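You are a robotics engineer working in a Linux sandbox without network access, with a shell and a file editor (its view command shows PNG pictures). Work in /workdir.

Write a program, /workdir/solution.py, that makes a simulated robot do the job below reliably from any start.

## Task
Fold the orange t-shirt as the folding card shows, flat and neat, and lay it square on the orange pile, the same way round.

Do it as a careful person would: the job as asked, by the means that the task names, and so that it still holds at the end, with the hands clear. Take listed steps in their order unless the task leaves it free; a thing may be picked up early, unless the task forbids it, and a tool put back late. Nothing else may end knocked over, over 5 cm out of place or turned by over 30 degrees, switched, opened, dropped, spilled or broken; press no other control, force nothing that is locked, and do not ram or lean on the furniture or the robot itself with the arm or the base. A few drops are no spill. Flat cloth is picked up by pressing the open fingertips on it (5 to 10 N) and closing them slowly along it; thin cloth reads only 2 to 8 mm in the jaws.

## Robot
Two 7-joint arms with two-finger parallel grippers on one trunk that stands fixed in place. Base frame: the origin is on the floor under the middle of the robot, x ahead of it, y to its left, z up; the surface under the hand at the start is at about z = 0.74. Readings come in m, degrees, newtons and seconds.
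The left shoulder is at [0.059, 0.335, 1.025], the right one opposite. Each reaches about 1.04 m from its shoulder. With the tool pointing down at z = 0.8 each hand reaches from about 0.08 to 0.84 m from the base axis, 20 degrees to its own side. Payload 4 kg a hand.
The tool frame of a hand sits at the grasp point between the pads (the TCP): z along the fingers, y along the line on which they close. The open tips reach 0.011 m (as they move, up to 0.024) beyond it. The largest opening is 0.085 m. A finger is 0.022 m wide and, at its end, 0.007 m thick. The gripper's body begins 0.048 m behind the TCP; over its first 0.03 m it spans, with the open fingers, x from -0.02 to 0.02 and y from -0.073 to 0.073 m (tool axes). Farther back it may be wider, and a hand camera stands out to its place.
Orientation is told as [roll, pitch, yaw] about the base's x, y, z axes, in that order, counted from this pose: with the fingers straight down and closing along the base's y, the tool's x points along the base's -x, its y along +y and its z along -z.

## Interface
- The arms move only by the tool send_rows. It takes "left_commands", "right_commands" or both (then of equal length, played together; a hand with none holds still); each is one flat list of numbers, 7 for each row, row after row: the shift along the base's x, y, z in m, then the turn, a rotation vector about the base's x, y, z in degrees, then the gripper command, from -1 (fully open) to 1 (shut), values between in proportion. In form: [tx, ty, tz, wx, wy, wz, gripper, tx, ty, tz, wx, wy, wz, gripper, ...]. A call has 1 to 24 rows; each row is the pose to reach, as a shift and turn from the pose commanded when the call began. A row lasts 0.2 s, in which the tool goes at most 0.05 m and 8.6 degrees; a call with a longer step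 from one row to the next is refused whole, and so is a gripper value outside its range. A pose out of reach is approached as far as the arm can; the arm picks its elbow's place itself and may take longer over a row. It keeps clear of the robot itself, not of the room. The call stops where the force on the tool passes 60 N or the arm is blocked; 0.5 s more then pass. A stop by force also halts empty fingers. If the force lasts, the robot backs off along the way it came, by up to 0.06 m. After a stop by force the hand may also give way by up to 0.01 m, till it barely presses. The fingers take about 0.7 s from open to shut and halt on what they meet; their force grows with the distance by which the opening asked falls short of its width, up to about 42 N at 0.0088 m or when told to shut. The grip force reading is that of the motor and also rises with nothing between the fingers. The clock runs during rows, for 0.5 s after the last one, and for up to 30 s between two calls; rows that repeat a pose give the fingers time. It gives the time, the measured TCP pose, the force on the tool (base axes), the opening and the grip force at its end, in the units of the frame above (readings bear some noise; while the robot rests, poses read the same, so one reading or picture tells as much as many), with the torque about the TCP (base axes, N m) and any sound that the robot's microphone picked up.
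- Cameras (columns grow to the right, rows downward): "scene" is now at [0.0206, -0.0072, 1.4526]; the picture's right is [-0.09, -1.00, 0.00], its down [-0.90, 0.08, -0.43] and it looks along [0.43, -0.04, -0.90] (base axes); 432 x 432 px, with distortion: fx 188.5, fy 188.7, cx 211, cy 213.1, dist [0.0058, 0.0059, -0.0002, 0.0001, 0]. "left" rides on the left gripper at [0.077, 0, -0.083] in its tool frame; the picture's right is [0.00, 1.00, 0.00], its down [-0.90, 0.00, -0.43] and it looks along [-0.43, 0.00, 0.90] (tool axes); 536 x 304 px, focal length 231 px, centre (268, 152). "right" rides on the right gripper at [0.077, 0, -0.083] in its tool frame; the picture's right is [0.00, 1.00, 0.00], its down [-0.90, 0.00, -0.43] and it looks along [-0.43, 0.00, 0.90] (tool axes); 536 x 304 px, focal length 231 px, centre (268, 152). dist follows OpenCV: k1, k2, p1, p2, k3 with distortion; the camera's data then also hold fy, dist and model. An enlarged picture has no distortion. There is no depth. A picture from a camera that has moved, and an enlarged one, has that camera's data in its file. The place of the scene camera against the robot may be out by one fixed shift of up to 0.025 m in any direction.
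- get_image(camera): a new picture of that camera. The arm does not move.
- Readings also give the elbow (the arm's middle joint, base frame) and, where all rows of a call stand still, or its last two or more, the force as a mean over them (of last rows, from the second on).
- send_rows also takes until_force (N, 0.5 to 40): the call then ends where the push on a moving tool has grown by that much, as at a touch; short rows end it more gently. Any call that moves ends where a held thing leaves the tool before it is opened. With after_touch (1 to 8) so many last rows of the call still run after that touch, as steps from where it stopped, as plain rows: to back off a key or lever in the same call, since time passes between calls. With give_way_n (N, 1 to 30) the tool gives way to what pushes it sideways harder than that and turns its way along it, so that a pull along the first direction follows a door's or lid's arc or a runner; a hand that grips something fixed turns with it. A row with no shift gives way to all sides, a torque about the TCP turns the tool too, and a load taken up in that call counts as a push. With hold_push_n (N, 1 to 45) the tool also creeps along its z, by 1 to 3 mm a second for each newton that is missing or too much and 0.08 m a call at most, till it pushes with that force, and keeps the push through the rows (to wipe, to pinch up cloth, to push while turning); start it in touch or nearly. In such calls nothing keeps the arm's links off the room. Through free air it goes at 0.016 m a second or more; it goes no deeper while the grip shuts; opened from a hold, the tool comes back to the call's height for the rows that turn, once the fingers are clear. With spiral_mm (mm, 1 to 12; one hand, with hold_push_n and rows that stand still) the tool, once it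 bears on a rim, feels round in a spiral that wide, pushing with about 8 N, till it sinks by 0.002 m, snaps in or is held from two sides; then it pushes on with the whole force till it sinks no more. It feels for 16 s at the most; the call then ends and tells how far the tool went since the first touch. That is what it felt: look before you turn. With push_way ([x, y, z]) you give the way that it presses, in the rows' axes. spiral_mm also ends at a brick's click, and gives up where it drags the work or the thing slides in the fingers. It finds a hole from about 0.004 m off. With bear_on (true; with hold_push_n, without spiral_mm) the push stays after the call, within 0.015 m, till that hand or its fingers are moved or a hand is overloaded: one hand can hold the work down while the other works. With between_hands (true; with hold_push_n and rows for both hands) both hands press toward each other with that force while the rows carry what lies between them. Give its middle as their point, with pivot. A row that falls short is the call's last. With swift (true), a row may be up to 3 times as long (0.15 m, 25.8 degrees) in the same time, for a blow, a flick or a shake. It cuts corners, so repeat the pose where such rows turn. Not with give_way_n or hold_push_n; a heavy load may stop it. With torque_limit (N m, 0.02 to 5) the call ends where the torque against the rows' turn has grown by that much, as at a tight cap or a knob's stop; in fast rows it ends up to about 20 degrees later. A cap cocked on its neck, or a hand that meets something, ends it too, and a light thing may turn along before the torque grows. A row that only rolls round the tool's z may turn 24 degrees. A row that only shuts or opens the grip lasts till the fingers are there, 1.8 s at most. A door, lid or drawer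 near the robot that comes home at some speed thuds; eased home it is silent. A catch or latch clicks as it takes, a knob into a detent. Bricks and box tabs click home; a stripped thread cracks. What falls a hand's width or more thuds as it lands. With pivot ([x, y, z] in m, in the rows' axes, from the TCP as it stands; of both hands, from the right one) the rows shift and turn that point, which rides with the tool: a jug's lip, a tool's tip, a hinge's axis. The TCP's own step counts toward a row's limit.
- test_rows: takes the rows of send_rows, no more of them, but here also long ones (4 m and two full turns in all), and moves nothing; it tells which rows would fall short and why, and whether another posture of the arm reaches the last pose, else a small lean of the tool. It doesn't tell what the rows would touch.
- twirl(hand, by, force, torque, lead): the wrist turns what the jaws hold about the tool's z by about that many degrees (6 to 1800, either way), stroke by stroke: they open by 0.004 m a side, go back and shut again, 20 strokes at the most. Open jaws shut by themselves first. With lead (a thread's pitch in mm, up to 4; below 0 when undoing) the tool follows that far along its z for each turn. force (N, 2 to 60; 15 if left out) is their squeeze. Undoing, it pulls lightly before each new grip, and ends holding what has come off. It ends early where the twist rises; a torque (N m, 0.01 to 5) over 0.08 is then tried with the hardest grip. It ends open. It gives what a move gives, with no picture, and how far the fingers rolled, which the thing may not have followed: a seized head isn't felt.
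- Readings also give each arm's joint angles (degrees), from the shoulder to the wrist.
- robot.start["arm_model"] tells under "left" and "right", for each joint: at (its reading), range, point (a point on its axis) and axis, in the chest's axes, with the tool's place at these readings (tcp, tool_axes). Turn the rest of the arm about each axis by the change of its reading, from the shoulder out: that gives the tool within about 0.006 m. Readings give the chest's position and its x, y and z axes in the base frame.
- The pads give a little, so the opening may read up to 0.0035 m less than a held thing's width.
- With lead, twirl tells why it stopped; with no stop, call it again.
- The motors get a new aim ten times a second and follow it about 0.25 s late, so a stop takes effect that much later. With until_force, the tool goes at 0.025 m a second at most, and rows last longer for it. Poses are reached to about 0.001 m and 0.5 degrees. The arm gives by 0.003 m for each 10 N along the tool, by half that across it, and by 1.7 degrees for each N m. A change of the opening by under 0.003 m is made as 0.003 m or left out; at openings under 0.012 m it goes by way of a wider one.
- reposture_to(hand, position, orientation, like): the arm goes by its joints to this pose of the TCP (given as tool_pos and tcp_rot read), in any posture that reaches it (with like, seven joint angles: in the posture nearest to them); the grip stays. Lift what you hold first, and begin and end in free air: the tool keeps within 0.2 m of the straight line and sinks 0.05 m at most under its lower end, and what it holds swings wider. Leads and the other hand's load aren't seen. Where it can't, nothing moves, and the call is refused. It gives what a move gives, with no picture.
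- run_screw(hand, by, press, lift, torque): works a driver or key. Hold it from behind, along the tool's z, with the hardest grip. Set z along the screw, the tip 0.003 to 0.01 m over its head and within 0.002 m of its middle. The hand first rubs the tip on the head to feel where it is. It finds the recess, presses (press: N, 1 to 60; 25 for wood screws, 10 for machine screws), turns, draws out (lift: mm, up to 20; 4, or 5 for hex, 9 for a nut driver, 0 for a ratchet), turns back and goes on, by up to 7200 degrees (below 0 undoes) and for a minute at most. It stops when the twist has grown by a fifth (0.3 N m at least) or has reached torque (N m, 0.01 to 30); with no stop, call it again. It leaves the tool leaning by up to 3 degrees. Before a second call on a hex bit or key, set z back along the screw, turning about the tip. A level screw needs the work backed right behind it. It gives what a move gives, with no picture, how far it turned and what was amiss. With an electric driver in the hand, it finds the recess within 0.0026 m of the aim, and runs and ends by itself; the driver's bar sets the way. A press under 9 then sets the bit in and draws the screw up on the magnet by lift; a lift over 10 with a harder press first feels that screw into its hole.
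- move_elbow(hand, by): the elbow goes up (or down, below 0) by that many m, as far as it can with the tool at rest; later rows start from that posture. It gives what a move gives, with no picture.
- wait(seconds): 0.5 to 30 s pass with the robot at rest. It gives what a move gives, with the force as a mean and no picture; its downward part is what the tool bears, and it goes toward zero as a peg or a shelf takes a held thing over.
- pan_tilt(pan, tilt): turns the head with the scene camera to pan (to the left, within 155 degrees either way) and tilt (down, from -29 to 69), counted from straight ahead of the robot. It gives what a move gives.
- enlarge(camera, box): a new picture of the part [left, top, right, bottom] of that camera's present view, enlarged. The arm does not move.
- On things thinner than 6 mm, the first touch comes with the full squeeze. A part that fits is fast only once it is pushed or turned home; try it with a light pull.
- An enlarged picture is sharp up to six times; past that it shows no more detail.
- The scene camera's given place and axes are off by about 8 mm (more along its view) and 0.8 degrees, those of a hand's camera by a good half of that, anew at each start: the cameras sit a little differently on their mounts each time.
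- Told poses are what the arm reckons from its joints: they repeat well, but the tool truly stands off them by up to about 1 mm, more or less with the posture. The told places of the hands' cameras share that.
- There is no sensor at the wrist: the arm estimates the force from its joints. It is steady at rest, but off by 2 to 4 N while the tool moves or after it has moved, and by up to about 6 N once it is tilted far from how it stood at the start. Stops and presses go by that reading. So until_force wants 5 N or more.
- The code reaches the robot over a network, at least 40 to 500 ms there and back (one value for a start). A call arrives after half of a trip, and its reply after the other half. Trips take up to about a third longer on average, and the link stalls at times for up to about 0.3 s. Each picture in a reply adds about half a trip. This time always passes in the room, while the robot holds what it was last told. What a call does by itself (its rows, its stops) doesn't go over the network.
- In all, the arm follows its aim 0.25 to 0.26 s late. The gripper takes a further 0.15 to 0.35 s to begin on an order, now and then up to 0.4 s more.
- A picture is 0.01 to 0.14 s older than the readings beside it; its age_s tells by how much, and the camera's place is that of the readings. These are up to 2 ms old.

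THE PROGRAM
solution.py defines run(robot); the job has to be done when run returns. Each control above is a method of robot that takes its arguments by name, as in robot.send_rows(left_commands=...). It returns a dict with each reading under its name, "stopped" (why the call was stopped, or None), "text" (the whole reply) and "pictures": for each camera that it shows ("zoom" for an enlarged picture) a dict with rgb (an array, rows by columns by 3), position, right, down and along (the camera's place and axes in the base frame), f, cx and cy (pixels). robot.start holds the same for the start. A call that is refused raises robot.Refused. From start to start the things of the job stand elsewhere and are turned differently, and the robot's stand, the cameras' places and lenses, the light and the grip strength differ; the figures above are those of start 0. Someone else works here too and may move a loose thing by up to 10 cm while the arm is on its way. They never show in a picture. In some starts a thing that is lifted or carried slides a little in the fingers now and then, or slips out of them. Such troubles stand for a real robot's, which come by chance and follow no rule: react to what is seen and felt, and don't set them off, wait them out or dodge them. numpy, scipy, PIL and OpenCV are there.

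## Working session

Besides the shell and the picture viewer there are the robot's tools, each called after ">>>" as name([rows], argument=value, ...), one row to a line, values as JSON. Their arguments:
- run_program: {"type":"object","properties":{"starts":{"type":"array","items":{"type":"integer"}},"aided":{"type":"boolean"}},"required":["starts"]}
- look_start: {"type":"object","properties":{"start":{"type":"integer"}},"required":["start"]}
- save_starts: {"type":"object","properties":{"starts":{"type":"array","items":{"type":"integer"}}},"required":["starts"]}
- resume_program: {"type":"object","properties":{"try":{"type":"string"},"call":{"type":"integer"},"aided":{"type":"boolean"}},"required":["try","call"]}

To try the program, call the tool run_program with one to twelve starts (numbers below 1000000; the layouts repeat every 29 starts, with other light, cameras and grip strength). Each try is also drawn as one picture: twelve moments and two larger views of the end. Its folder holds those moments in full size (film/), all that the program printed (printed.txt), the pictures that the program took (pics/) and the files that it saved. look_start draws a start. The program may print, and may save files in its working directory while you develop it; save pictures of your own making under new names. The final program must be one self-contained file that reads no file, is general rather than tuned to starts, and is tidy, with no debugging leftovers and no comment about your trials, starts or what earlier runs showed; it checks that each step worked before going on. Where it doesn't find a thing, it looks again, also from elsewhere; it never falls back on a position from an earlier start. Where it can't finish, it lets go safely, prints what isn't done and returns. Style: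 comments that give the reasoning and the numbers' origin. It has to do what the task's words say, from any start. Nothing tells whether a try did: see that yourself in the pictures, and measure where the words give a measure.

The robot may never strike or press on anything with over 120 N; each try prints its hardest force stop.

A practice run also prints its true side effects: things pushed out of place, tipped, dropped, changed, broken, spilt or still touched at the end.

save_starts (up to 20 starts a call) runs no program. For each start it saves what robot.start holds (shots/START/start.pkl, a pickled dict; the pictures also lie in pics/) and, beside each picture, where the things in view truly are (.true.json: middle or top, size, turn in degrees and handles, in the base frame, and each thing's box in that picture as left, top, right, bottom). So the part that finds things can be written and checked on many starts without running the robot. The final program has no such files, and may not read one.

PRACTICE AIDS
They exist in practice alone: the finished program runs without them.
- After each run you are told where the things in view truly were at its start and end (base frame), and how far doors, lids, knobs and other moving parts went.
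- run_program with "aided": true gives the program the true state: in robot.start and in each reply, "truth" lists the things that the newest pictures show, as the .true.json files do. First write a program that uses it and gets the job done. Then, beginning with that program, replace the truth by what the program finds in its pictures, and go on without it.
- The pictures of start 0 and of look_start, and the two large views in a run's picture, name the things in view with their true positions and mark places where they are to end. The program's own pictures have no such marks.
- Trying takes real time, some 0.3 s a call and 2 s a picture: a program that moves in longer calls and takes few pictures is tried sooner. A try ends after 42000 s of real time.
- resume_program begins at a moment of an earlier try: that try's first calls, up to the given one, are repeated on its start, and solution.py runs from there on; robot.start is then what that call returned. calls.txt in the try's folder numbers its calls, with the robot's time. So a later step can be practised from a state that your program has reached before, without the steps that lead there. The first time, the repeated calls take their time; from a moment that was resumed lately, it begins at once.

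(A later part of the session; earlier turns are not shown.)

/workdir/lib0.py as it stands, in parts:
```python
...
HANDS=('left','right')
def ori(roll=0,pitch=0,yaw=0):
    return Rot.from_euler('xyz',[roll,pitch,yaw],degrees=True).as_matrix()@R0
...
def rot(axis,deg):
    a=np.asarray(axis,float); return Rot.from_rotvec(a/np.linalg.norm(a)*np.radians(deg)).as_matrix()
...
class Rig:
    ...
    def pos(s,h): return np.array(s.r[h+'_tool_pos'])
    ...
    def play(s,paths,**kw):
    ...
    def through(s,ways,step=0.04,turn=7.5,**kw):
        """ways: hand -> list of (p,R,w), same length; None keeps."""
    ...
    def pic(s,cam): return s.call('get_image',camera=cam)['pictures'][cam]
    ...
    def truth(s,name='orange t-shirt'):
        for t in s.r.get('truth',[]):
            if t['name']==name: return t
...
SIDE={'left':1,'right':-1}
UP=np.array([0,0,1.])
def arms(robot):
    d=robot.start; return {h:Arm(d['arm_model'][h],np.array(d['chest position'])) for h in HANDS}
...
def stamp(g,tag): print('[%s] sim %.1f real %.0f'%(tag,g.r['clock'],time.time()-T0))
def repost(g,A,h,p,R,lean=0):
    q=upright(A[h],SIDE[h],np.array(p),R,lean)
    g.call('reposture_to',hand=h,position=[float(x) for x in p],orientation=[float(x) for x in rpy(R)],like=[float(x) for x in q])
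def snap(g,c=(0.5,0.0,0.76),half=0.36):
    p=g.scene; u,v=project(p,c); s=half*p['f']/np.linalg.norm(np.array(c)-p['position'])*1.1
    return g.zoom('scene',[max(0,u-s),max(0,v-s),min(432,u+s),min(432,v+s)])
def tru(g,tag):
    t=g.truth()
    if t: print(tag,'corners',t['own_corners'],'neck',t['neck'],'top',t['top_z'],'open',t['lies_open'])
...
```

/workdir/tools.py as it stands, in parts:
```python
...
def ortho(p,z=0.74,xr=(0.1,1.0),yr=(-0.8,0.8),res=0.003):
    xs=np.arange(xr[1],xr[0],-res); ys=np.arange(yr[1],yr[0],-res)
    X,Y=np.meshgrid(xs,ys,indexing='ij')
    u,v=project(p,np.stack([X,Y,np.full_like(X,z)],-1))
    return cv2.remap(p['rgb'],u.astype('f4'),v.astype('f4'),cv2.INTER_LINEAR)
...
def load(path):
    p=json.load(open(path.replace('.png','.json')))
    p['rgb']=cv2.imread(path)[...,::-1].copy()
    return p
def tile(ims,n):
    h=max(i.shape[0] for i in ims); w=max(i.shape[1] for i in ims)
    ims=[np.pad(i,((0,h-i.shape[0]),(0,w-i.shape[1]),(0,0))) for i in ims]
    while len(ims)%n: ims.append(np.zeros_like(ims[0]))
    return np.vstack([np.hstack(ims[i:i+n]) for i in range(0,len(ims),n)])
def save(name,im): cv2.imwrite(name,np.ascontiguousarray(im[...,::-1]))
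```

>>> run_program(starts=[0,19,3,5], aided=true)

```text
start 0: the program ran to its end; ended at 54 s after 24 calls; force stops 0; side effects: none; picture: runs/005_start0/film.png
truly, at the start (base frame, m): orange t-shirt middle [0.521, 0.037, 0.742], its own corners (two of the hem, then the upper outer ends) [[0.282, 0.193, 0.742], [0.298, -0.14, 0.742], [0.648, -0.209, 0.743], [0.623, 0.294, 0.742]], the middle of its top edge [0.724, 0.047, 0.742], 100% lying open; folded orange t-shirt middle [0.463, 0.46, 0.771], turned -121.0 degrees; folded orange t-shirt middle [0.471, 0.463, 0.75], turned -123.0 degrees; folding card middle [0.845, 0.199, 0.873], turned -87.0 degrees
truly, at the end (base frame, m): orange t-shirt middle [0.521, 0.037, 0.742], its own corners (two of the hem, then the upper outer ends) [[0.282, 0.193, 0.742], [0.298, -0.139, 0.742], [0.648, -0.209, 0.742], [0.623, 0.294, 0.742]], the middle of its top edge [0.724, 0.047, 0.742], 100% lying open; folded orange t-shirt middle [0.463, 0.46, 0.771], turned -121.0 degrees; folding card middle [0.845, 0.199, 0.873], turned -87.0 degrees; folded orange t-shirt middle [0.471, 0.463, 0.75], turned -123.0 degrees
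H1
[repost] sim 14.7 real 27
[repost] sim 29.5 real 53
 | l q[37.9, 13.5, 2.5, 124.1, -1.0, 42.6, -127.4] e[0.1412, 0.274, 1.4342] | r q[42.8, 18.3, 0.6, 117.0, -0.1, 44.9, -129.5] e[0.161, -0.2442, 1.4239]
pressed t=31.9 | l p[0.3104, 0.1476, 0.7714] r[0.0, -0.2, -87.3] F[-0.3, 2.1, 0.0] o0.0352 | r p[0.3215, -0.092, 0.7712] r[0.1, -0.1, 92.7] F[1.1, -1.3, 1.5] o0.0347
pinched t=34.4 | l p[0.3099, 0.1471, 0.7655] r[0.0, 0.3, -87.4] F[-0.3, 3.7, 8.9] o0.0 | r p[0.3214, -0.0918, 0.766] r[-0.3, -0.1, 92.7] F[0.0, -2.5, 6.1] o0.0
[pinch] sim 34.4 real 107
up t=39.0 | l p[0.3595, 0.1206, 1.2076] r[0.0, -0.1, -89.5] F[-0.6, 2.2, 0.1] o0.0 | r p[0.3597, -0.121, 1.2083] r[-0.1, 0.1, 89.8] F[0.2, -1.2, -1.5] o0.0
up corners [[0.282, 0.193, 0.742], [0.298, -0.139, 0.742], [0.648, -0.209, 0.742], [0.623, 0.294, 0.742]] neck [0.724, 0.047, 0.742] top 0.748 open 1.0
back corners [[0.282, 0.193, 0.742], [0.298, -0.139, 0.742], [0.648, -0.209, 0.742], [0.623, 0.294, 0.742]] neck [0.724, 0.047, 0.742] top 0.748 open 1.0
lay1 corners [[0.282, 0.193, 0.742], [0.298, -0.139, 0.742], [0.648, -0.209, 0.742], [0.623, 0.294, 0.742]] neck [0.724, 0.047, 0.742] top 0.748 open 1.0
lay2 corners [[0.282, 0.193, 0.742], [0.298, -0.139, 0.742], [0.648, -0.209, 0.742], [0.623, 0.294, 0.742]] neck [0.724, 0.047, 0.742] top 0.748 open 1.0
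[laid] sim 48.9 real 192
end corners [[0.282, 0.193, 0.742], [0.298, -0.139, 0.742], [0.648, -0.209, 0.742], [0.623, 0.294, 0.742]] neck [0.724, 0.047, 0.742] top 0.748 open 1.0
[done] sim 53.0 real 206

start 19: the program ran to its end; ended at 59 s after 24 calls; force stops 0; side effects: none; picture: runs/005_start19/film.png
truly, at the start (base frame, m): orange t-shirt middle [0.511, 0.037, 0.742], its own corners (two of the hem, then the upper outer ends) [[0.276, 0.198, 0.742], [0.283, -0.134, 0.742], [0.632, -0.212, 0.743], [0.62, 0.292, 0.743]], the middle of its top edge [0.714, 0.042, 0.742], 100% lying open; folded orange t-shirt middle [0.499, 0.422, 0.771], turned -116.0 degrees; folded orange t-shirt middle [0.508, 0.426, 0.75], turned -119.0 degrees; folding card middle [0.844, 0.219, 0.873], turned -93.0 degrees
truly, at the end (base frame, m): orange t-shirt middle [0.461, -0.012, 0.746], its own corners (two of the hem, then the upper outer ends) [[0.669, 0.129, 0.765], [0.69, -0.153, 0.759], [0.353, -0.21, 0.741], [0.329, 0.193, 0.748]], the middle of its top edge [0.257, -0.021, 0.746], 92% lying open; folded orange t-shirt middle [0.499, 0.422, 0.771], turned -116.0 degrees; folded orange t-shirt middle [0.508, 0.426, 0.75], turned -119.0 degrees; folding card middle [0.844, 0.219, 0.873], turned -93.0 degrees
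H2
[repost] sim 14.4 real 25
[repost] sim 29.3 real 50
 | l q[40.1, 10.6, 1.8, 128.3, -0.5, 41.2, -129.0] e[0.123, 0.284, 1.438] | r q[49.1, 15.8, 2.9, 120.5, -1.1, 43.7, -133.9] e[0.14, -0.246, 1.429]
pressed t=31.8 | l p[0.282, 0.1518, 0.7641] r[0.3, -0.3, -88.5] F[-1.6, -1.2, 0.4] o0.0506 | r p[0.2877, -0.0878, 0.7636] r[-0.1, -0.4, 91.2] F[-0.8, -0.6, -0.9] o0.0499
pinched t=38.3 | l p[0.2829, 0.1513, 0.7662] r[0.1, 0.0, -88.5] F[0.4, -3.3, 6.9] o0.0035 | r p[0.2893, -0.0867, 0.7661] r[-0.2, -0.1, 91.3] F[0.5, -0.7, 7.2] o0.0058
[pinch] sim 38.3 real 233
up t=43.0 | l p[0.3484, 0.1209, 1.2071] r[-0.3, 0.0, -90.0] F[0.3, -0.1, 1.4] o0.0029 | r p[0.3478, -0.1208, 1.2074] r[0.0, 0.1, 90.0] F[1.1, 0.0, -2.1] o0.0032
up corners [[0.335, 0.14, 1.189], [0.332, -0.145, 1.191], [0.332, -0.187, 0.836], [0.332, 0.156, 0.829]] neck [0.326, -0.015, 0.767] top 1.199 open 0.14
back corners [[0.196, 0.138, 1.192], [0.193, -0.145, 1.194], [0.174, -0.18, 0.84], [0.171, 0.151, 0.833]] neck [0.171, -0.016, 0.771] top 1.201 open 0.14
lay1 corners [[0.356, 0.139, 1.062], [0.354, -0.145, 1.065], [0.31, -0.198, 0.741], [0.291, 0.182, 0.743]] neck [0.223, -0.02, 0.706] top 1.072 open 0.33
lay2 corners [[0.645, 0.14, 0.767], [0.644, -0.147, 0.768], [0.353, -0.21, 0.741], [0.329, 0.193, 0.748]] neck [0.257, -0.021, 0.746] top 0.776 open 0.86
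[laid] sim 53.2 real 623
end corners [[0.669, 0.129, 0.765], [0.69, -0.153, 0.759], [0.353, -0.21, 0.741], [0.329, 0.193, 0.748]] neck [0.257, -0.021, 0.746] top 0.772 open 0.92
[done] sim 58.4 real 655

start 3: the program ran to its end; ended at 30 s after 24 calls; force stops 0; side effects: none; picture: runs/005_start3/film.png
truly, at the start (base frame, m): orange t-shirt middle [0.45, -0.003, 0.742], its own corners (two of the hem, then the upper outer ends) [[0.216, 0.16, 0.742], [0.222, -0.173, 0.742], [0.569, -0.253, 0.743], [0.56, 0.252, 0.743]], the middle of its top edge [0.653, 0.001, 0.742], 100% lying open; folded orange t-shirt middle [0.368, 0.358, 0.771], turned -98.0 degrees; folded orange t-shirt middle [0.378, 0.354, 0.75], turned -100.0 degrees; folding card middle [0.792, 0.228, 0.873], turned -86.0 degrees
truly, at the end (base frame, m): orange t-shirt middle [0.44, 0.003, 0.744], its own corners (two of the hem, then the upper outer ends) [[0.205, 0.144, 0.742], [0.221, -0.059, 0.755], [0.523, -0.224, 0.745], [0.548, 0.247, 0.742]], the middle of its top edge [0.645, -0.003, 0.742], 90% lying open; folded orange t-shirt middle [0.368, 0.358, 0.771], turned -98.0 degrees; folded orange t-shirt middle [0.378, 0.354, 0.75], turned -100.0 degrees; folding card middle [0.792, 0.228, 0.873], turned -86.0 degrees
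side
[repost] sim 3.3 real 6
[repost] sim 6.7 real 12
 | l q[55.5, 40.6, -21.4, 86.5, 16.7, 56.1, 97.3] e[0.2191, 0.109, 1.346] | r q[0.2, 40.0, -21.7, 87.8, 16.5, 55.3, 154.3] e[0.3289, -0.335, 1.348]
pressed t=9.1 | l p[0.2524, -0.1502, 0.7652] r[-0.1, 0.0, 1.0] F[0.3, 0.0, 3.6] o0.0304 | r p[0.5582, -0.2111, 0.7704] r[-0.2, -0.1, 1.0] F[-2.4, -0.1, 1.3] o0.0297
pinched t=15.9 | l p[0.2524, -0.1507, 0.766] r[-0.1, -0.4, 0.7] F[0.9, -0.4, 5.5] o0.004 | r p[0.5589, -0.2108, 0.766] r[0.2, -0.4, 1.0] F[-2.4, -1.8, 7.7] o0.0
[pinch] sim 15.9 real 217
up corners [[0.205, 0.144, 0.742], [0.221, -0.102, 0.773], [0.544, -0.239, 0.745], [0.547, 0.247, 0.742]] neck [0.646, -0.002, 0.742] top 0.791 open 0.94
over corners [[0.205, 0.144, 0.742], [0.222, -0.058, 0.752], [0.523, -0.223, 0.745], [0.548, 0.247, 0.742]] neck [0.645, -0.003, 0.742] top 0.769 open 0.89
 t=21.7 | l p[0.2493, -0.0359, 0.7757] r[-24.5, 0.2, 0.8] F[0.3, 0.6, 0.0] o0.0036 | r p[0.5527, 0.0342, 0.7758] r[-25.0, 0.0, 1.3] F[-2.9, -2.5, 1.1] o0.0
[laid] sim 21.7 real 586
end corners [[0.205, 0.144, 0.742], [0.221, -0.059, 0.755], [0.523, -0.224, 0.745], [0.548, 0.247, 0.742]] neck [0.645, -0.003, 0.742] top 0.769 open 0.9
end corners [[0.205, 0.144, 0.742], [0.221, -0.059, 0.755], [0.523, -0.224, 0.745], [0.548, 0.247, 0.742]] neck [0.645, -0.003, 0.742] top 0.769 open 0.9
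[done] sim 29.5 real 652

start 5: the program ran to its end; ended at 56 s after 24 calls; force stops 0; side effects: none; picture: runs/005_start5/film.png
truly, at the start (base frame, m): orange t-shirt middle [0.476, -0.013, 0.742], its own corners (two of the hem, then the upper outer ends) [[0.235, 0.14, 0.742], [0.255, -0.192, 0.742], [0.605, -0.258, 0.743], [0.576, 0.246, 0.743]], the middle of its top edge [0.679, -0.001, 0.742], 100% lying open; folded orange t-shirt middle [0.432, 0.456, 0.771], turned -100.0 degrees; folded orange t-shirt middle [0.442, 0.454, 0.75], turned -103.0 degrees; folding card middle [0.811, 0.218, 0.873], turned -90.0 degrees
truly, at the end (base frame, m): orange t-shirt middle [0.404, 0.0, 0.746], its own corners (two of the hem, then the upper outer ends) [[0.626, 0.164, 0.742], [0.617, -0.161, 0.742], [0.323, -0.195, 0.741], [0.313, 0.205, 0.741]], the middle of its top edge [0.32, -0.003, 0.746], 84% lying open; folded orange t-shirt middle [0.432, 0.456, 0.771], turned -100.0 degrees; folded orange t-shirt middle [0.442, 0.454, 0.75], turned -103.0 degrees; folding card middle [0.811, 0.218, 0.873], turned -90.0 degrees
S
[repost] sim 14.4 real 25
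[repost] sim 27.8 real 48
 | l q[21.7, 39.1, 1.4, 79.2, -1.0, 61.8, -113.3] e[0.3093, 0.2369, 1.3512] | r q[20.2, 40.7, 1.6, 76.2, -1.4, 63.3, -104.9] e[0.319, -0.2401, 1.3442]
pressed t=30.5 | l p[0.6163, 0.1349, 0.7655] r[0.2, -0.1, -86.5] F[0.7, 0.4, 5.7] o0.0349 | r p[0.6327, -0.1434, 0.7651] r[-0.2, -0.2, 93.2] F[0.2, -0.9, 6.4] o0.0356
pinched t=33.8 | l p[0.6171, 0.1344, 0.7665] r[0.1, -0.1, -86.8] F[1.0, 0.9, 5.4] o0.0036 | r p[0.6329, -0.1429, 0.7661] r[0.0, -0.1, 93.5] F[-0.9, 0.3, 7.1] o0.0036
[pinch] sim 33.8 real 166
up t=38.5 | l p[0.5935, 0.1405, 1.1851] r[39.6, 0.4, -89.8] F[3.4, 1.2, -3.4] o0.0032 | r p[0.5941, -0.1402, 1.1856] r[-39.9, 0.0, 89.7] F[-0.6, 1.1, -2.0] o0.0036
up corners [[0.6, 0.163, 0.8], [0.598, -0.159, 0.801], [0.579, -0.2, 1.095], [0.57, 0.213, 1.103]] neck [0.649, 0.0, 1.153] top 1.182 open 0.17
back corners [[0.7, 0.164, 0.807], [0.678, -0.15, 0.806], [0.658, -0.206, 1.1], [0.64, 0.21, 1.107]] neck [0.722, 0.0, 1.161] top 1.191 open 0.16
lay1 corners [[0.655, 0.149, 0.743], [0.626, -0.161, 0.742], [0.511, -0.203, 0.95], [0.497, 0.201, 0.952]] neck [0.582, 0.0, 1.011] top 1.04 open 0.32
lay2 corners [[0.627, 0.164, 0.742], [0.617, -0.161, 0.742], [0.325, -0.194, 0.741], [0.314, 0.205, 0.741]] neck [0.318, -0.001, 0.75] top 0.781 open 0.83
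[laid] sim 48.6 real 651
 t=48.6 | l p[0.2751, 0.1399, 0.785] r[0.4, 0.1, -90.2] F[0.7, 0.4, -0.4] o0.0032 | r p[0.2756, -0.1403, 0.786] r[-0.5, -0.3, 89.8] F[0.4, 0.4, -0.1] o0.0032
end corners [[0.626, 0.164, 0.742], [0.617, -0.161, 0.742], [0.323, -0.195, 0.741], [0.313, 0.205, 0.741]] neck [0.32, -0.003, 0.746] top 0.785 open 0.84
[done] sim 54.8 real 696
```

```bash
cd /workdir; cat > sheet.py <<'E'
import sys,glob
from tools import *
# sheet.py rundir pattern [ncol] [scale] [from] [to]
d=sys.argv[1]; pat=sys.argv[2]; n=int(sys.argv[3]) if len(sys.argv)>3 else 4; sc=float(sys.argv[4]) if len(sys.argv)>4 else 1
fs=sorted(f for p in pat.split(',') for x in d.split(',') for f in glob.glob(f'runs/{x}/pics/*{p}*.png') if '/000_' not in f)
if len(sys.argv)>5: fs=fs[int(sys.argv[5]):int(sys.argv[6]) if len(sys.argv)>6 else None]
ims=[]
for f in fs:
    im=cv2.imread(f)[...,::-1]; im=np.clip(im*(170/np.percentile(im,90)),0,255).astype('u1'); im=cv2.resize(im,None,fx=sc,fy=sc,interpolation=cv2.INTER_AREA)
    cv2.putText(im,f.split('/')[1].split('_')[1][5:]+':'+f.split('/')[-1][:5],(3,14),0,0.5,(0,255,0),1); ims.append(im)
save(sys.argv[7] if len(sys.argv)>7 else 'v/a.png',tile(ims,n))
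E
python3 sheet.py 005_start19,005_start5 zoom 5 0.85 0 99 v/a.png;  python3 sheet.py 005_start19 left,right 3 0.9 0 99 v/b.png
```

```text
(no output)
```

View /workdir/v/a.png

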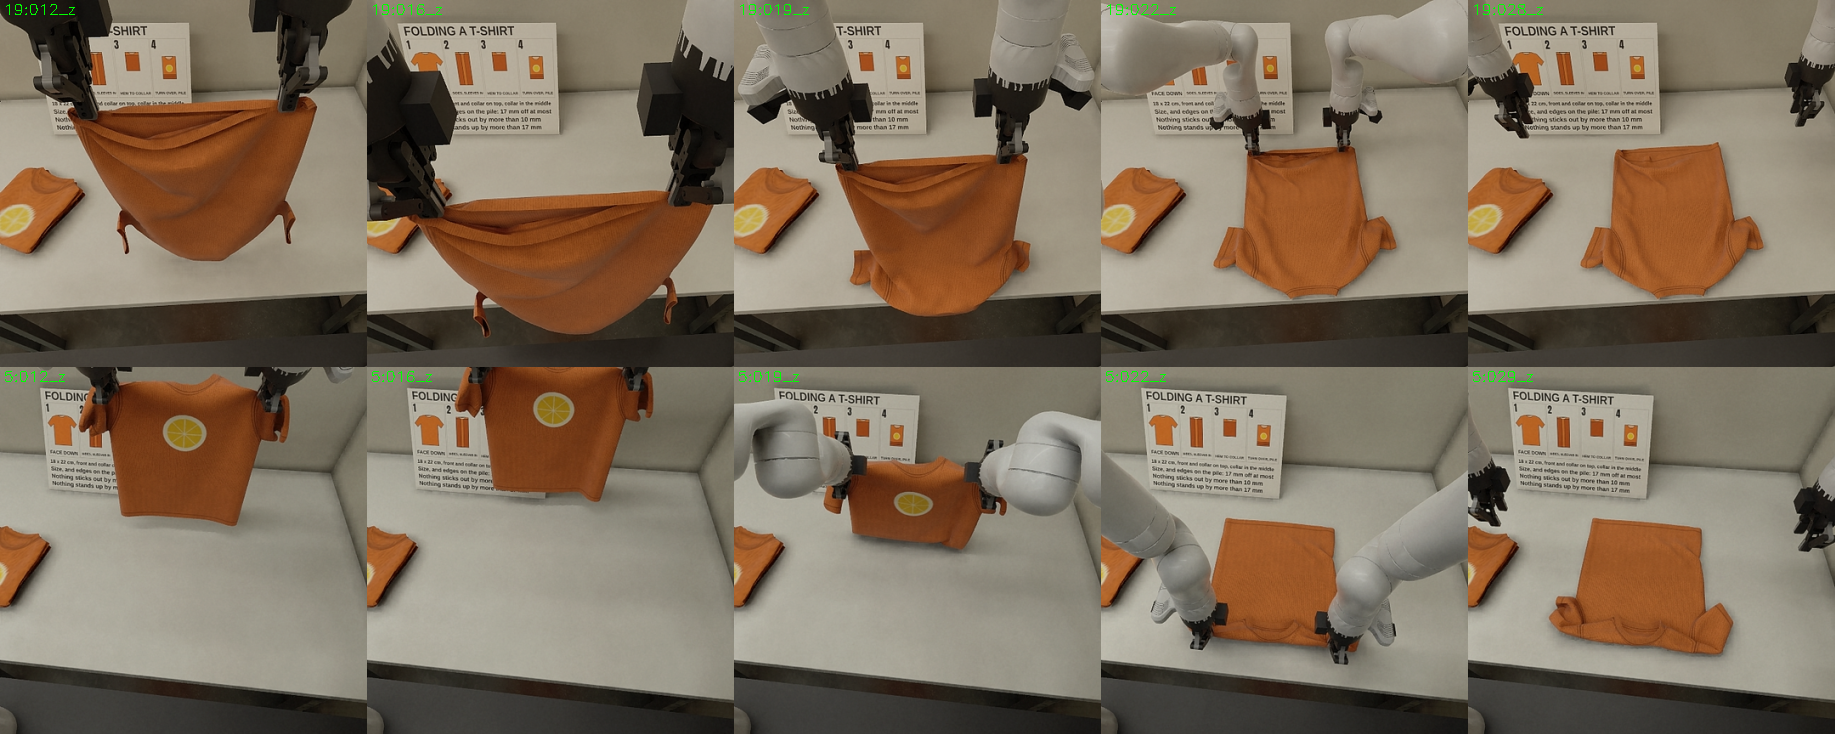

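View /workdir/v/b.png

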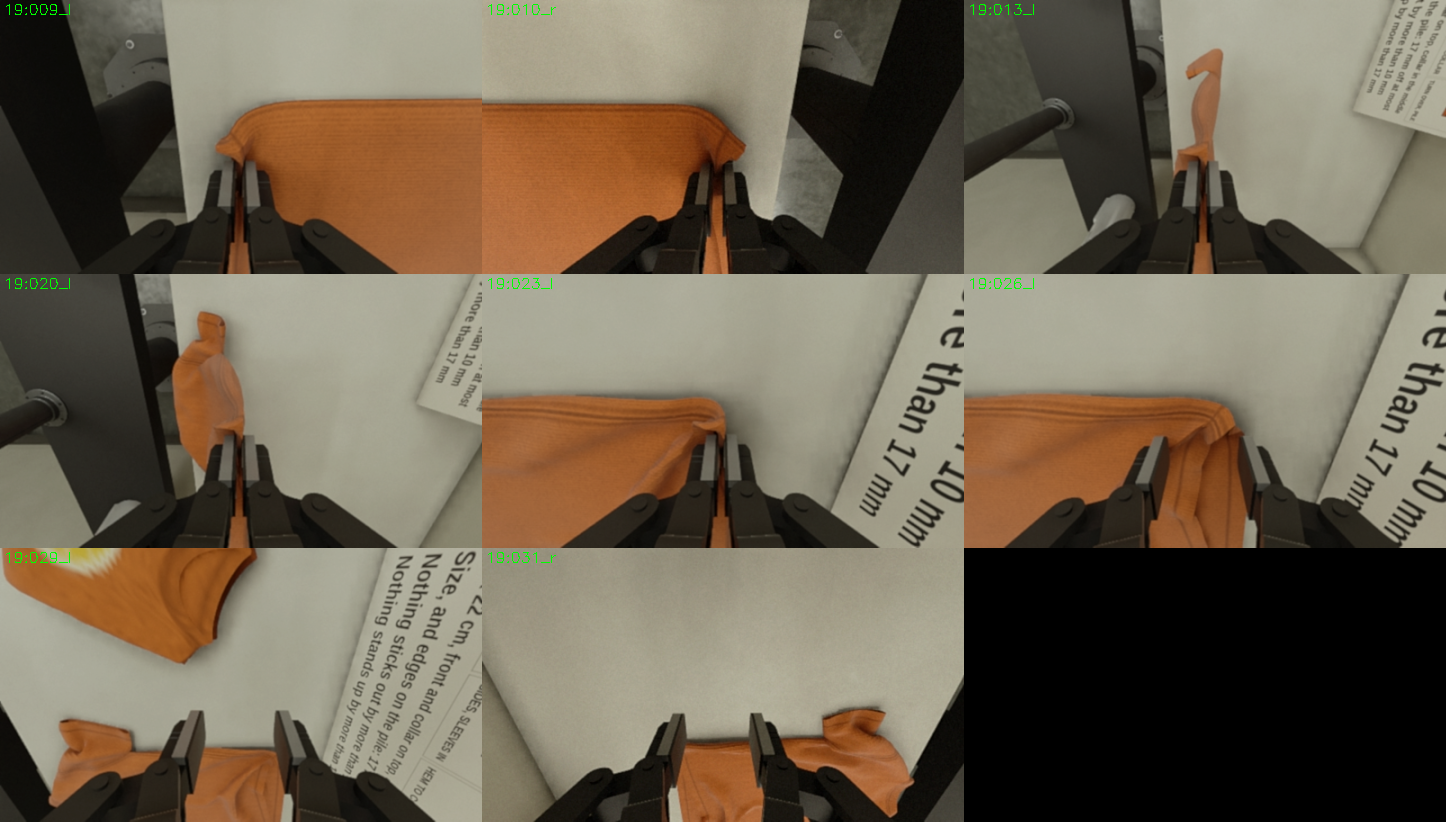

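```bash
cd /workdir; python3 sheet.py 005_start3 left,right,zoom 4 0.8 0 99 v/a.png
```

```text
(no output)
```

View /workdir/v/a.png

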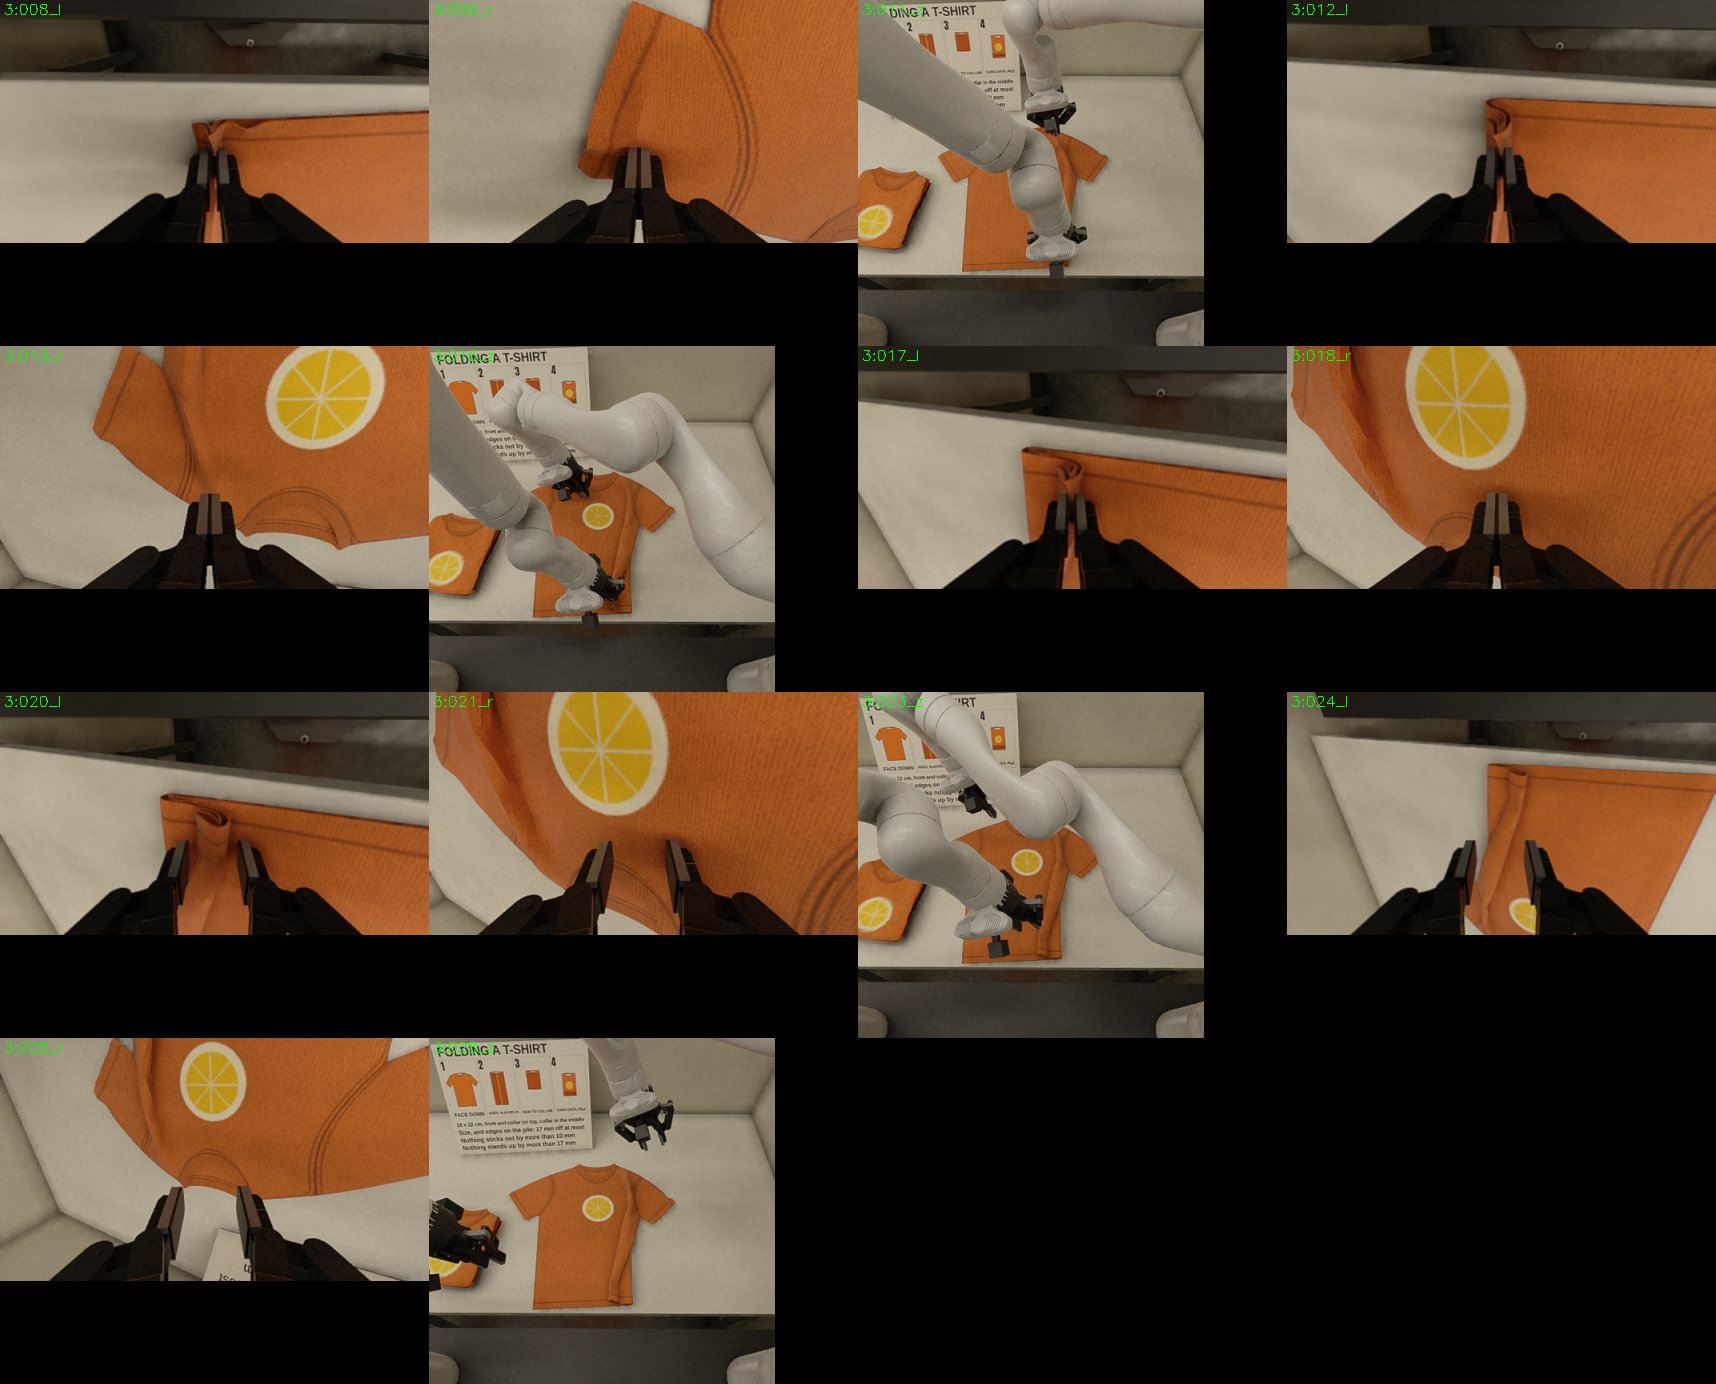

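```bash
cd /workdir; python3 - <<'E'
from tools import *
p=load('runs/003_start0/pics/004_zoom.png')
res=0.001; xr=(0.24,0.80); yr=(-0.27,0.34)
im=ortho(p,0.742,xr,yr,res).astype(float)
m=((im[...,0]-im[...,2])/(im[...,0]+1)>0.45).astype('u1')
m=cv2.morphologyEx(m,cv2.MORPH_CLOSE,np.ones((3,3)))
c=max(cv2.findContours(m,cv2.RETR_EXTERNAL,cv2.CHAIN_APPROX_NONE)[0],key=cv2.contourArea)
a=cv2.approxPolyDP(c,1.8,True)[:,0]
P=np.c_[xr[1]-a[:,1]*res,yr[1]-a[:,0]*res]
i=np.argsort(P[:,0])[:2]; h=P[i]; h=h[np.argsort(-h[:,1])]
o=h.mean(0); v=(h[0]-h[1]); print('hem',np.linalg.norm(v),h); v/=np.linalg.norm(v); u=np.array([v[1],-v[0]])
print(np.c_[(P-o)@u,(P-o)@v].round(3).tolist())
T=np.array([[0.282, 0.193], [0.298, -0.14], [0.648, -0.209], [0.623, 0.294],[0.724,0.047]])
o=T[:2].mean(0); v=T[0]-T[1]; v/=np.linalg.norm(v); u=np.array([v[1],-v[0]]); print(np.c_[(T-o)@u,(T-o)@v].round(3).tolist())
E
```

```text
hem 0.33133970483478137 [[ 0.297  0.195]
 [ 0.312 -0.136]]
[[0.339, -0.257], [0.353, -0.24], [0.393, -0.168], [0.432, -0.074], [0.439, -0.061], [0.448, -0.054], [0.438, -0.04], [0.432, -0.007], [0.435, 0.032], [0.439, 0.043], [0.447, 0.054], [0.434, 0.069], [0.398, 0.159], [0.345, 0.249], [0.335, 0.259], [0.248, 0.201], [0.249, 0.193], [0.26, 0.171], [0.257, 0.166], [-0.0, 0.166], [0.0, -0.166], [0.258, -0.167], [0.259, -0.172], [0.248, -0.204], [0.334, -0.259]]
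[[-0.0, 0.167], [0.0, -0.167], [0.346, -0.252], [0.345, 0.251], [0.434, -0.0]]
```

```bash
cd /workdir; cat >> lib0.py <<'E'
TIP=0.024
def s_top(lat): return np.interp(abs(lat),[0,0.04,0.054,0.072,0.165,0.245,0.258],[0.433,0.438,0.448,0.433,0.395,0.349,0.337])
def frame(g):
    sh=g.truth(); c=np.array(sh['own_corners']); neck=np.array(sh['neck'])
    hem=(c[0]+c[1])/2; u=neck-hem; u[2]=0; u/=np.linalg.norm(u); hem[2]=0.74
    return hem,u,np.cross(UP,u),np.degrees(np.arctan2(u[1],u[0]))
def thru(g,ws,**kw): return g.through({h:[x[h] for x in ws] for h in ws[0]},**kw)
def edge_spec(E,n,R,w,d,tilt=0,th=0.002):
    """E edge point (z = support), n inward; inner finger d inside the edge; tilt lowers the outer finger."""
    R=rot(np.cross(n,UP),tilt)@R
    tip=np.array(E,float)+n*(d-w/2); tip[2]=E[2]+max(th-w/2*np.sin(np.radians(tilt)),(w/2+0.005)*np.sin(np.radians(tilt)))
    ext=np.interp(w,[0,0.02,0.03,0.04,0.05,0.085],[0.024,0.024,0.0235,0.0228,0.0215,0.011])
    return tip-R[:,2]*ext,R,w
def pinch2(g,spec,push=6,pre=None):
    g.through({h:[(p+UP*0.035,R,w),(p+UP*0.012,R,w),(p+UP*0.003,R,w),(p-UP*0.0012,R,w)] for h,(p,R,w) in spec.items()})
    if pre: pre()
    f=[g.r[h+'_force'][2] for h in spec]; z=[g.pos(h)[2] for h in spec]; t=g.r['clock']
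    g.play({h:[(g.pos(h),R,x) for x in (w,w,max(0.013,w/2),0)] for h,(p,R,w) in spec.items()},hold_push_n=push)
    print('pinch F0',f,'z0',z,'-> z',[g.pos(h)[2] for h in spec],'F',[g.r[h+'_force'][2] for h in spec],'open',[g.r[h+'_opening'] for h in spec],'dt %.1f'%(g.r['clock']-t))
def opening(g): return [g.r[h+'_opening'] for h in HANDS]
def look(g): return snap(g,(0.47,0.0,0.76),0.34)
def pics(g):
    for h in HANDS: g.pic(h)
E
sed -i "s/print('pinch F0',f,'z0',z,'-> z',\[g.pos(h)\[2\] for h in spec\]/print('pinch F0',f,'z0',np.array(z),'-> z',np.array([g.pos(h)[2] for h in spec])/" lib0.py
cat > exp3.py <<'E'
def flipH(g,A,lat,w,d,tilt,stretch):
    hem,u,v,yaw=frame(g)
    spec={h:edge_spec(hem+v*SIDE[h]*lat,u,ori(0,0,yaw-90*SIDE[h]),w,d,tilt) for h in HANDS}
    for h in HANDS: repost(g,A,h,spec[h][0]+[0,0,0.1],spec[h][1])
    pinch2(g,spec); pics(g)
    x0=hem[0]
    def W(x,z,t=0,f=1): return {h:(np.array([x,hem[1]*(1-f)+SIDE[h]*(lat+stretch/2),z]),rot([0,1,0],t)@ori(0,0,yaw*(1-f)-90*SIDE[h]),0) for h in HANDS}
    thru(g,[W(x0+0.03,0.82,0,0.2),W(x0+0.09,1.0,0,0.6),W(x0+0.05,1.21),W(x0-0.01,1.22)],step=0.04); look(g); print('up',opening(g))
    thru(g,[W(x0+0.0,1.17),W(x0+0.10,1.08),W(x0+0.29,0.88),W(x0+0.38,0.80),W(x0+0.41,0.777)],step=0.035); pics(g)
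    g.through({h:[(g.pos(h),None,0.035)] for h in HANDS})
    g.through({h:[(g.pos(h)+[0.005,0,0.04],None,None),(g.pos(h)+[-0.03,SIDE[h]*0.04,0.12],None,None)] for h in HANDS}); pics(g)
    g.through({h:[([0.5,SIDE[h]*0.33,1.0],None,None)] for h in HANDS}); look(g); tru(g,'end')
def flipS(g,A,lat,w,d,tilt,stretch):
    hem,u,v,yaw=frame(g); st=s_top(lat)
    spec={h:edge_spec(hem+u*st+v*SIDE[h]*lat,-u,ori(0,0,yaw-90*SIDE[h]),w,d,tilt) for h in HANDS}
    for h in HANDS: repost(g,A,h,spec[h][0]+[-0.04,0,0.1],spec[h][1])
    pinch2(g,spec); pics(g)
    x0=hem[0]; y0=(hem+u*st)[1]; Z=0.74+st-d+TIP
    def W(x,z,t=0,f=1): return {h:(np.array([x,y0*(1-f)+SIDE[h]*(lat+stretch/2),z]),rot([0,1,0],t)@ori(0,0,yaw*(1-f)-90*SIDE[h]),0) for h in HANDS}
    thru(g,[W(x0+st-0.03,0.83,0,0.2),W(x0+0.30,1.0,-10,0.6),W(x0+0.33,Z+0.02,-25),W(x0+0.44,Z+0.02,-30)],step=0.04); snap(g,(0.6,0,0.98),0.3); print('up',opening(g))
    xe=x0+0.42-st
    thru(g,[W(x0+0.41,Z-0.035,-30),W(x0+0.30,Z-0.14,-30),W(xe+0.10,0.87,-15),W(xe+0.03,0.80,-5),W(xe,0.777,0)],step=0.035); pics(g)
    g.through({h:[(g.pos(h),None,0.035)] for h in HANDS})
    g.through({h:[(g.pos(h)+[-0.005,0,0.04],None,None),(g.pos(h)+[0.03,SIDE[h]*0.04,0.12],None,None)] for h in HANDS}); pics(g)
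    g.through({h:[([0.5,SIDE[h]*0.33,1.0],None,None)] for h in HANDS}); look(g); tru(g,'end')
def sidefold(g,A,side,hem,u,v,yaw,d,tilt,lean,F=0.087):
    own='left' if side>0 else 'right'; oth='right' if side>0 else 'left'
    w=d+0.01; S={oth:0.018,own:0.333}; LAT={oth:0.166,own:0.257}; D={oth:d,own:d+0.006}; n=-side*v
    spec={h:edge_spec(hem+u*S[h]+v*side*LAT[h],n,ori(0,0,yaw),w+D[h]-d,D[h],tilt) for h in HANDS}
    for h in (own,oth): repost(g,A,h,spec[h][0]+[0,0,0.1],spec[h][1],-20)
    pinch2(g,spec); pics(g)
    def W(t):
        o={}
        for h in HANDS:
            r=LAT[h]-D[h]-F; R=rot(u,side*(lean*t-0*tilt))@ori(0,0,yaw)
            tip=hem+u*S[h]+v*side*(F+spec[h][2]/2+r*np.cos(np.pi*t))+UP*(0.7*r*np.sin(np.pi*t)+0.002+0.014*t)
            o[h]=(tip-R[:,2]*TIP,R,0)
        return o
    thru(g,[W(t) for t in np.linspace(0.1,1,12)],step=0.04); pics(g); print('over',opening(g))
    g.through({h:[(g.pos(h),None,0.03)] for h in HANDS})
    g.through({h:[(g.pos(h)+n*0.015+UP*0.02,None,None),(g.pos(h)+n*0.02+UP*0.1,ori(0,0,yaw),None)] for h in HANDS}); pics(g)
    g.through({h:[([0.45,SIDE[h]*0.27,1.0],None,None)] for h in HANDS}); look(g); tru(g,'side')
def packet(g,A,d,tilt,lean):
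    hem,u,v,yaw=frame(g); w=d+0.01
    sidefold(g,A,-1,hem,u,v,yaw,d,tilt,lean); hem=hem-v*w/2
    sidefold(g,A,1,hem,u,v,yaw,d,tilt,lean); hem=hem+v*w/2
    lat=0.058; d2=d+0.006; w=d2+0.012
    spec={h:edge_spec(hem+v*SIDE[h]*lat,u,ori(0,0,yaw-90*SIDE[h]),w,d2,tilt+3,0.004) for h in HANDS}
    for h in HANDS: repost(g,A,h,spec[h][0]+[0,0,0.1]+v*SIDE[h]*0.05,spec[h][1])
    pinch2(g,spec); pics(g)
    r=0.215-d2
    def W(t):
        o={}
        for h in HANDS:
            R=ori(0,0,yaw-90*SIDE[h])
            tip=hem+u*(0.215-w/2-r*np.cos(np.pi*t))+v*SIDE[h]*lat+UP*(0.65*r*np.sin(np.pi*t)+0.004+0.022*t)
            o[h]=(tip-R[:,2]*TIP,R,0)
        return o
    thru(g,[W(t) for t in np.linspace(0.08,1,14)],step=0.045); pics(g); print('over',opening(g))
    g.through({h:[(g.pos(h),None,0.035)] for h in HANDS})
    g.through({h:[(g.pos(h)+UP*0.03,None,None),(g.pos(h)-u*0.08+UP*0.1+v*SIDE[h]*0.05,None,None)] for h in HANDS}); pics(g)
    g.through({h:[([0.45,SIDE[h]*0.3,1.0],None,None)] for h in HANDS}); look(g); tru(g,'half')
def run(robot):
    g=Rig(robot); A=arms(robot); g.scene=robot.start['pictures']['scene']
    cen=g.truth()['centre']
    f,args={(0.45,-0.003):(flipH,(0.15,0.022,0.012,0,0.008)),(0.451,0.002):(flipH,(0.15,0.028,0.018,4,0.02)),
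      (0.439,0.002):(flipS,(0.165,0.026,0.016,4,0.0)),(0.466,-0.029):(flipS,(0.195,0.026,0.016,0,0.0)),(0.465,-0.031):(flipS,(0.23,0.026,0.016,4,0.0)),
      (0.476,-0.013):(packet,(0.012,4,30)),(0.479,-0.015):(packet,(0.017,0,45))}[(cen[0],cen[1])]
    print(f.__name__,args); f(g,A,*args); stamp(g,'done')
E
cat lib0.py exp3.py > solution.py; python3 fake.py 3 20 6 11 23 5 18 | grep -E '!!|miny|flip|packet|Err'
```

```text
flipH (0.15, 0.022, 0.012, 0, 0.008)
miny -0.3819121377223173 t 21.899999999999995
flipH (0.15, 0.028, 0.018, 4, 0.02)
!!! short left 0.006 [  61.   31.    6.  145.   12.    2. -162.]
!!! short right 0.034 [  51.   30.    6.  145.   10.   -1. -142.]
miny -0.36972191057706816 t 21.899999999999995
flipS (0.165, 0.026, 0.016, 4, 0.0)
miny -0.3472372917193496 t 22.299999999999997
flipS (0.195, 0.026, 0.016, 0, 0.0)
miny -0.34717667158033455 t 21.499999999999996
flipS (0.23, 0.026, 0.016, 4, 0.0)
miny -0.345558975517132 t 21.299999999999997
packet (0.012, 4, 30)
!!! short right 0.061 [ 47.  91.  -0.   2.  24. 115. 143.]
!!! short right 0.066 [ 32.  52. -13.  62.  11.  67. 139.]
!!! short left 0.206 [ 45. 101.   6.   2.  18. 117. 142.]
!!! short left 0.039 [ 32.  51.  -6.  83.   7.  46. 136.]
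miny -0.3770451859068069 t 53.199999999999996
packet (0.017, 0, 45)
!!! short right 0.22 [ 47. 106.  12.   2.  27. 117. 154.]
!!! short right 0.024 [ 25.  51.  -8.  86.   9.  43. 146.]
!!! short left 0.318 [ 45. 111.  15.   2.  23. 117. 154.]
!!! short right 0.003 [  3.  56. -28. 145.  36. -36. 132.]
!!! short left 0.017 [ 24.  54.  -4.  95.   7.  32. 145.]
!!! short right 0.014 [ 25.  27. -40. 116.  24.  45. 103.]
miny -0.39251071996615505 t 54.4
```

```bash
cd /workdir; sed -i 's/(0.451,0.002):/(0.503,0.036):/; s/R=rot(u,side\*(lean\*t-0\*tilt))/R=rot(u,side*(lean*t*(h==oth)))/; s/(0.017,0,45)/(0.017,0,15)/' exp3.py; cat lib0.py exp3.py > solution.py; python3 fake.py 3 28 6 11 23 5 18 | grep -E '!!|miny|flip|packet|Err'
```

```text
flipH (0.15, 0.022, 0.012, 0, 0.008)
miny -0.3819121377223173 t 21.899999999999995
flipH (0.15, 0.028, 0.018, 4, 0.02)
miny -0.35273109875271 t 22.099999999999994
flipS (0.165, 0.026, 0.016, 4, 0.0)
miny -0.3472372917193496 t 22.299999999999997
flipS (0.195, 0.026, 0.016, 0, 0.0)
miny -0.34717667158033455 t 21.499999999999996
flipS (0.23, 0.026, 0.016, 4, 0.0)
miny -0.345558975517132 t 21.299999999999997
packet (0.012, 4, 30)
miny -0.37723078502552554 t 53.199999999999996
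packet (0.017, 0, 15)
miny -0.35556958625990726 t 52.2
```

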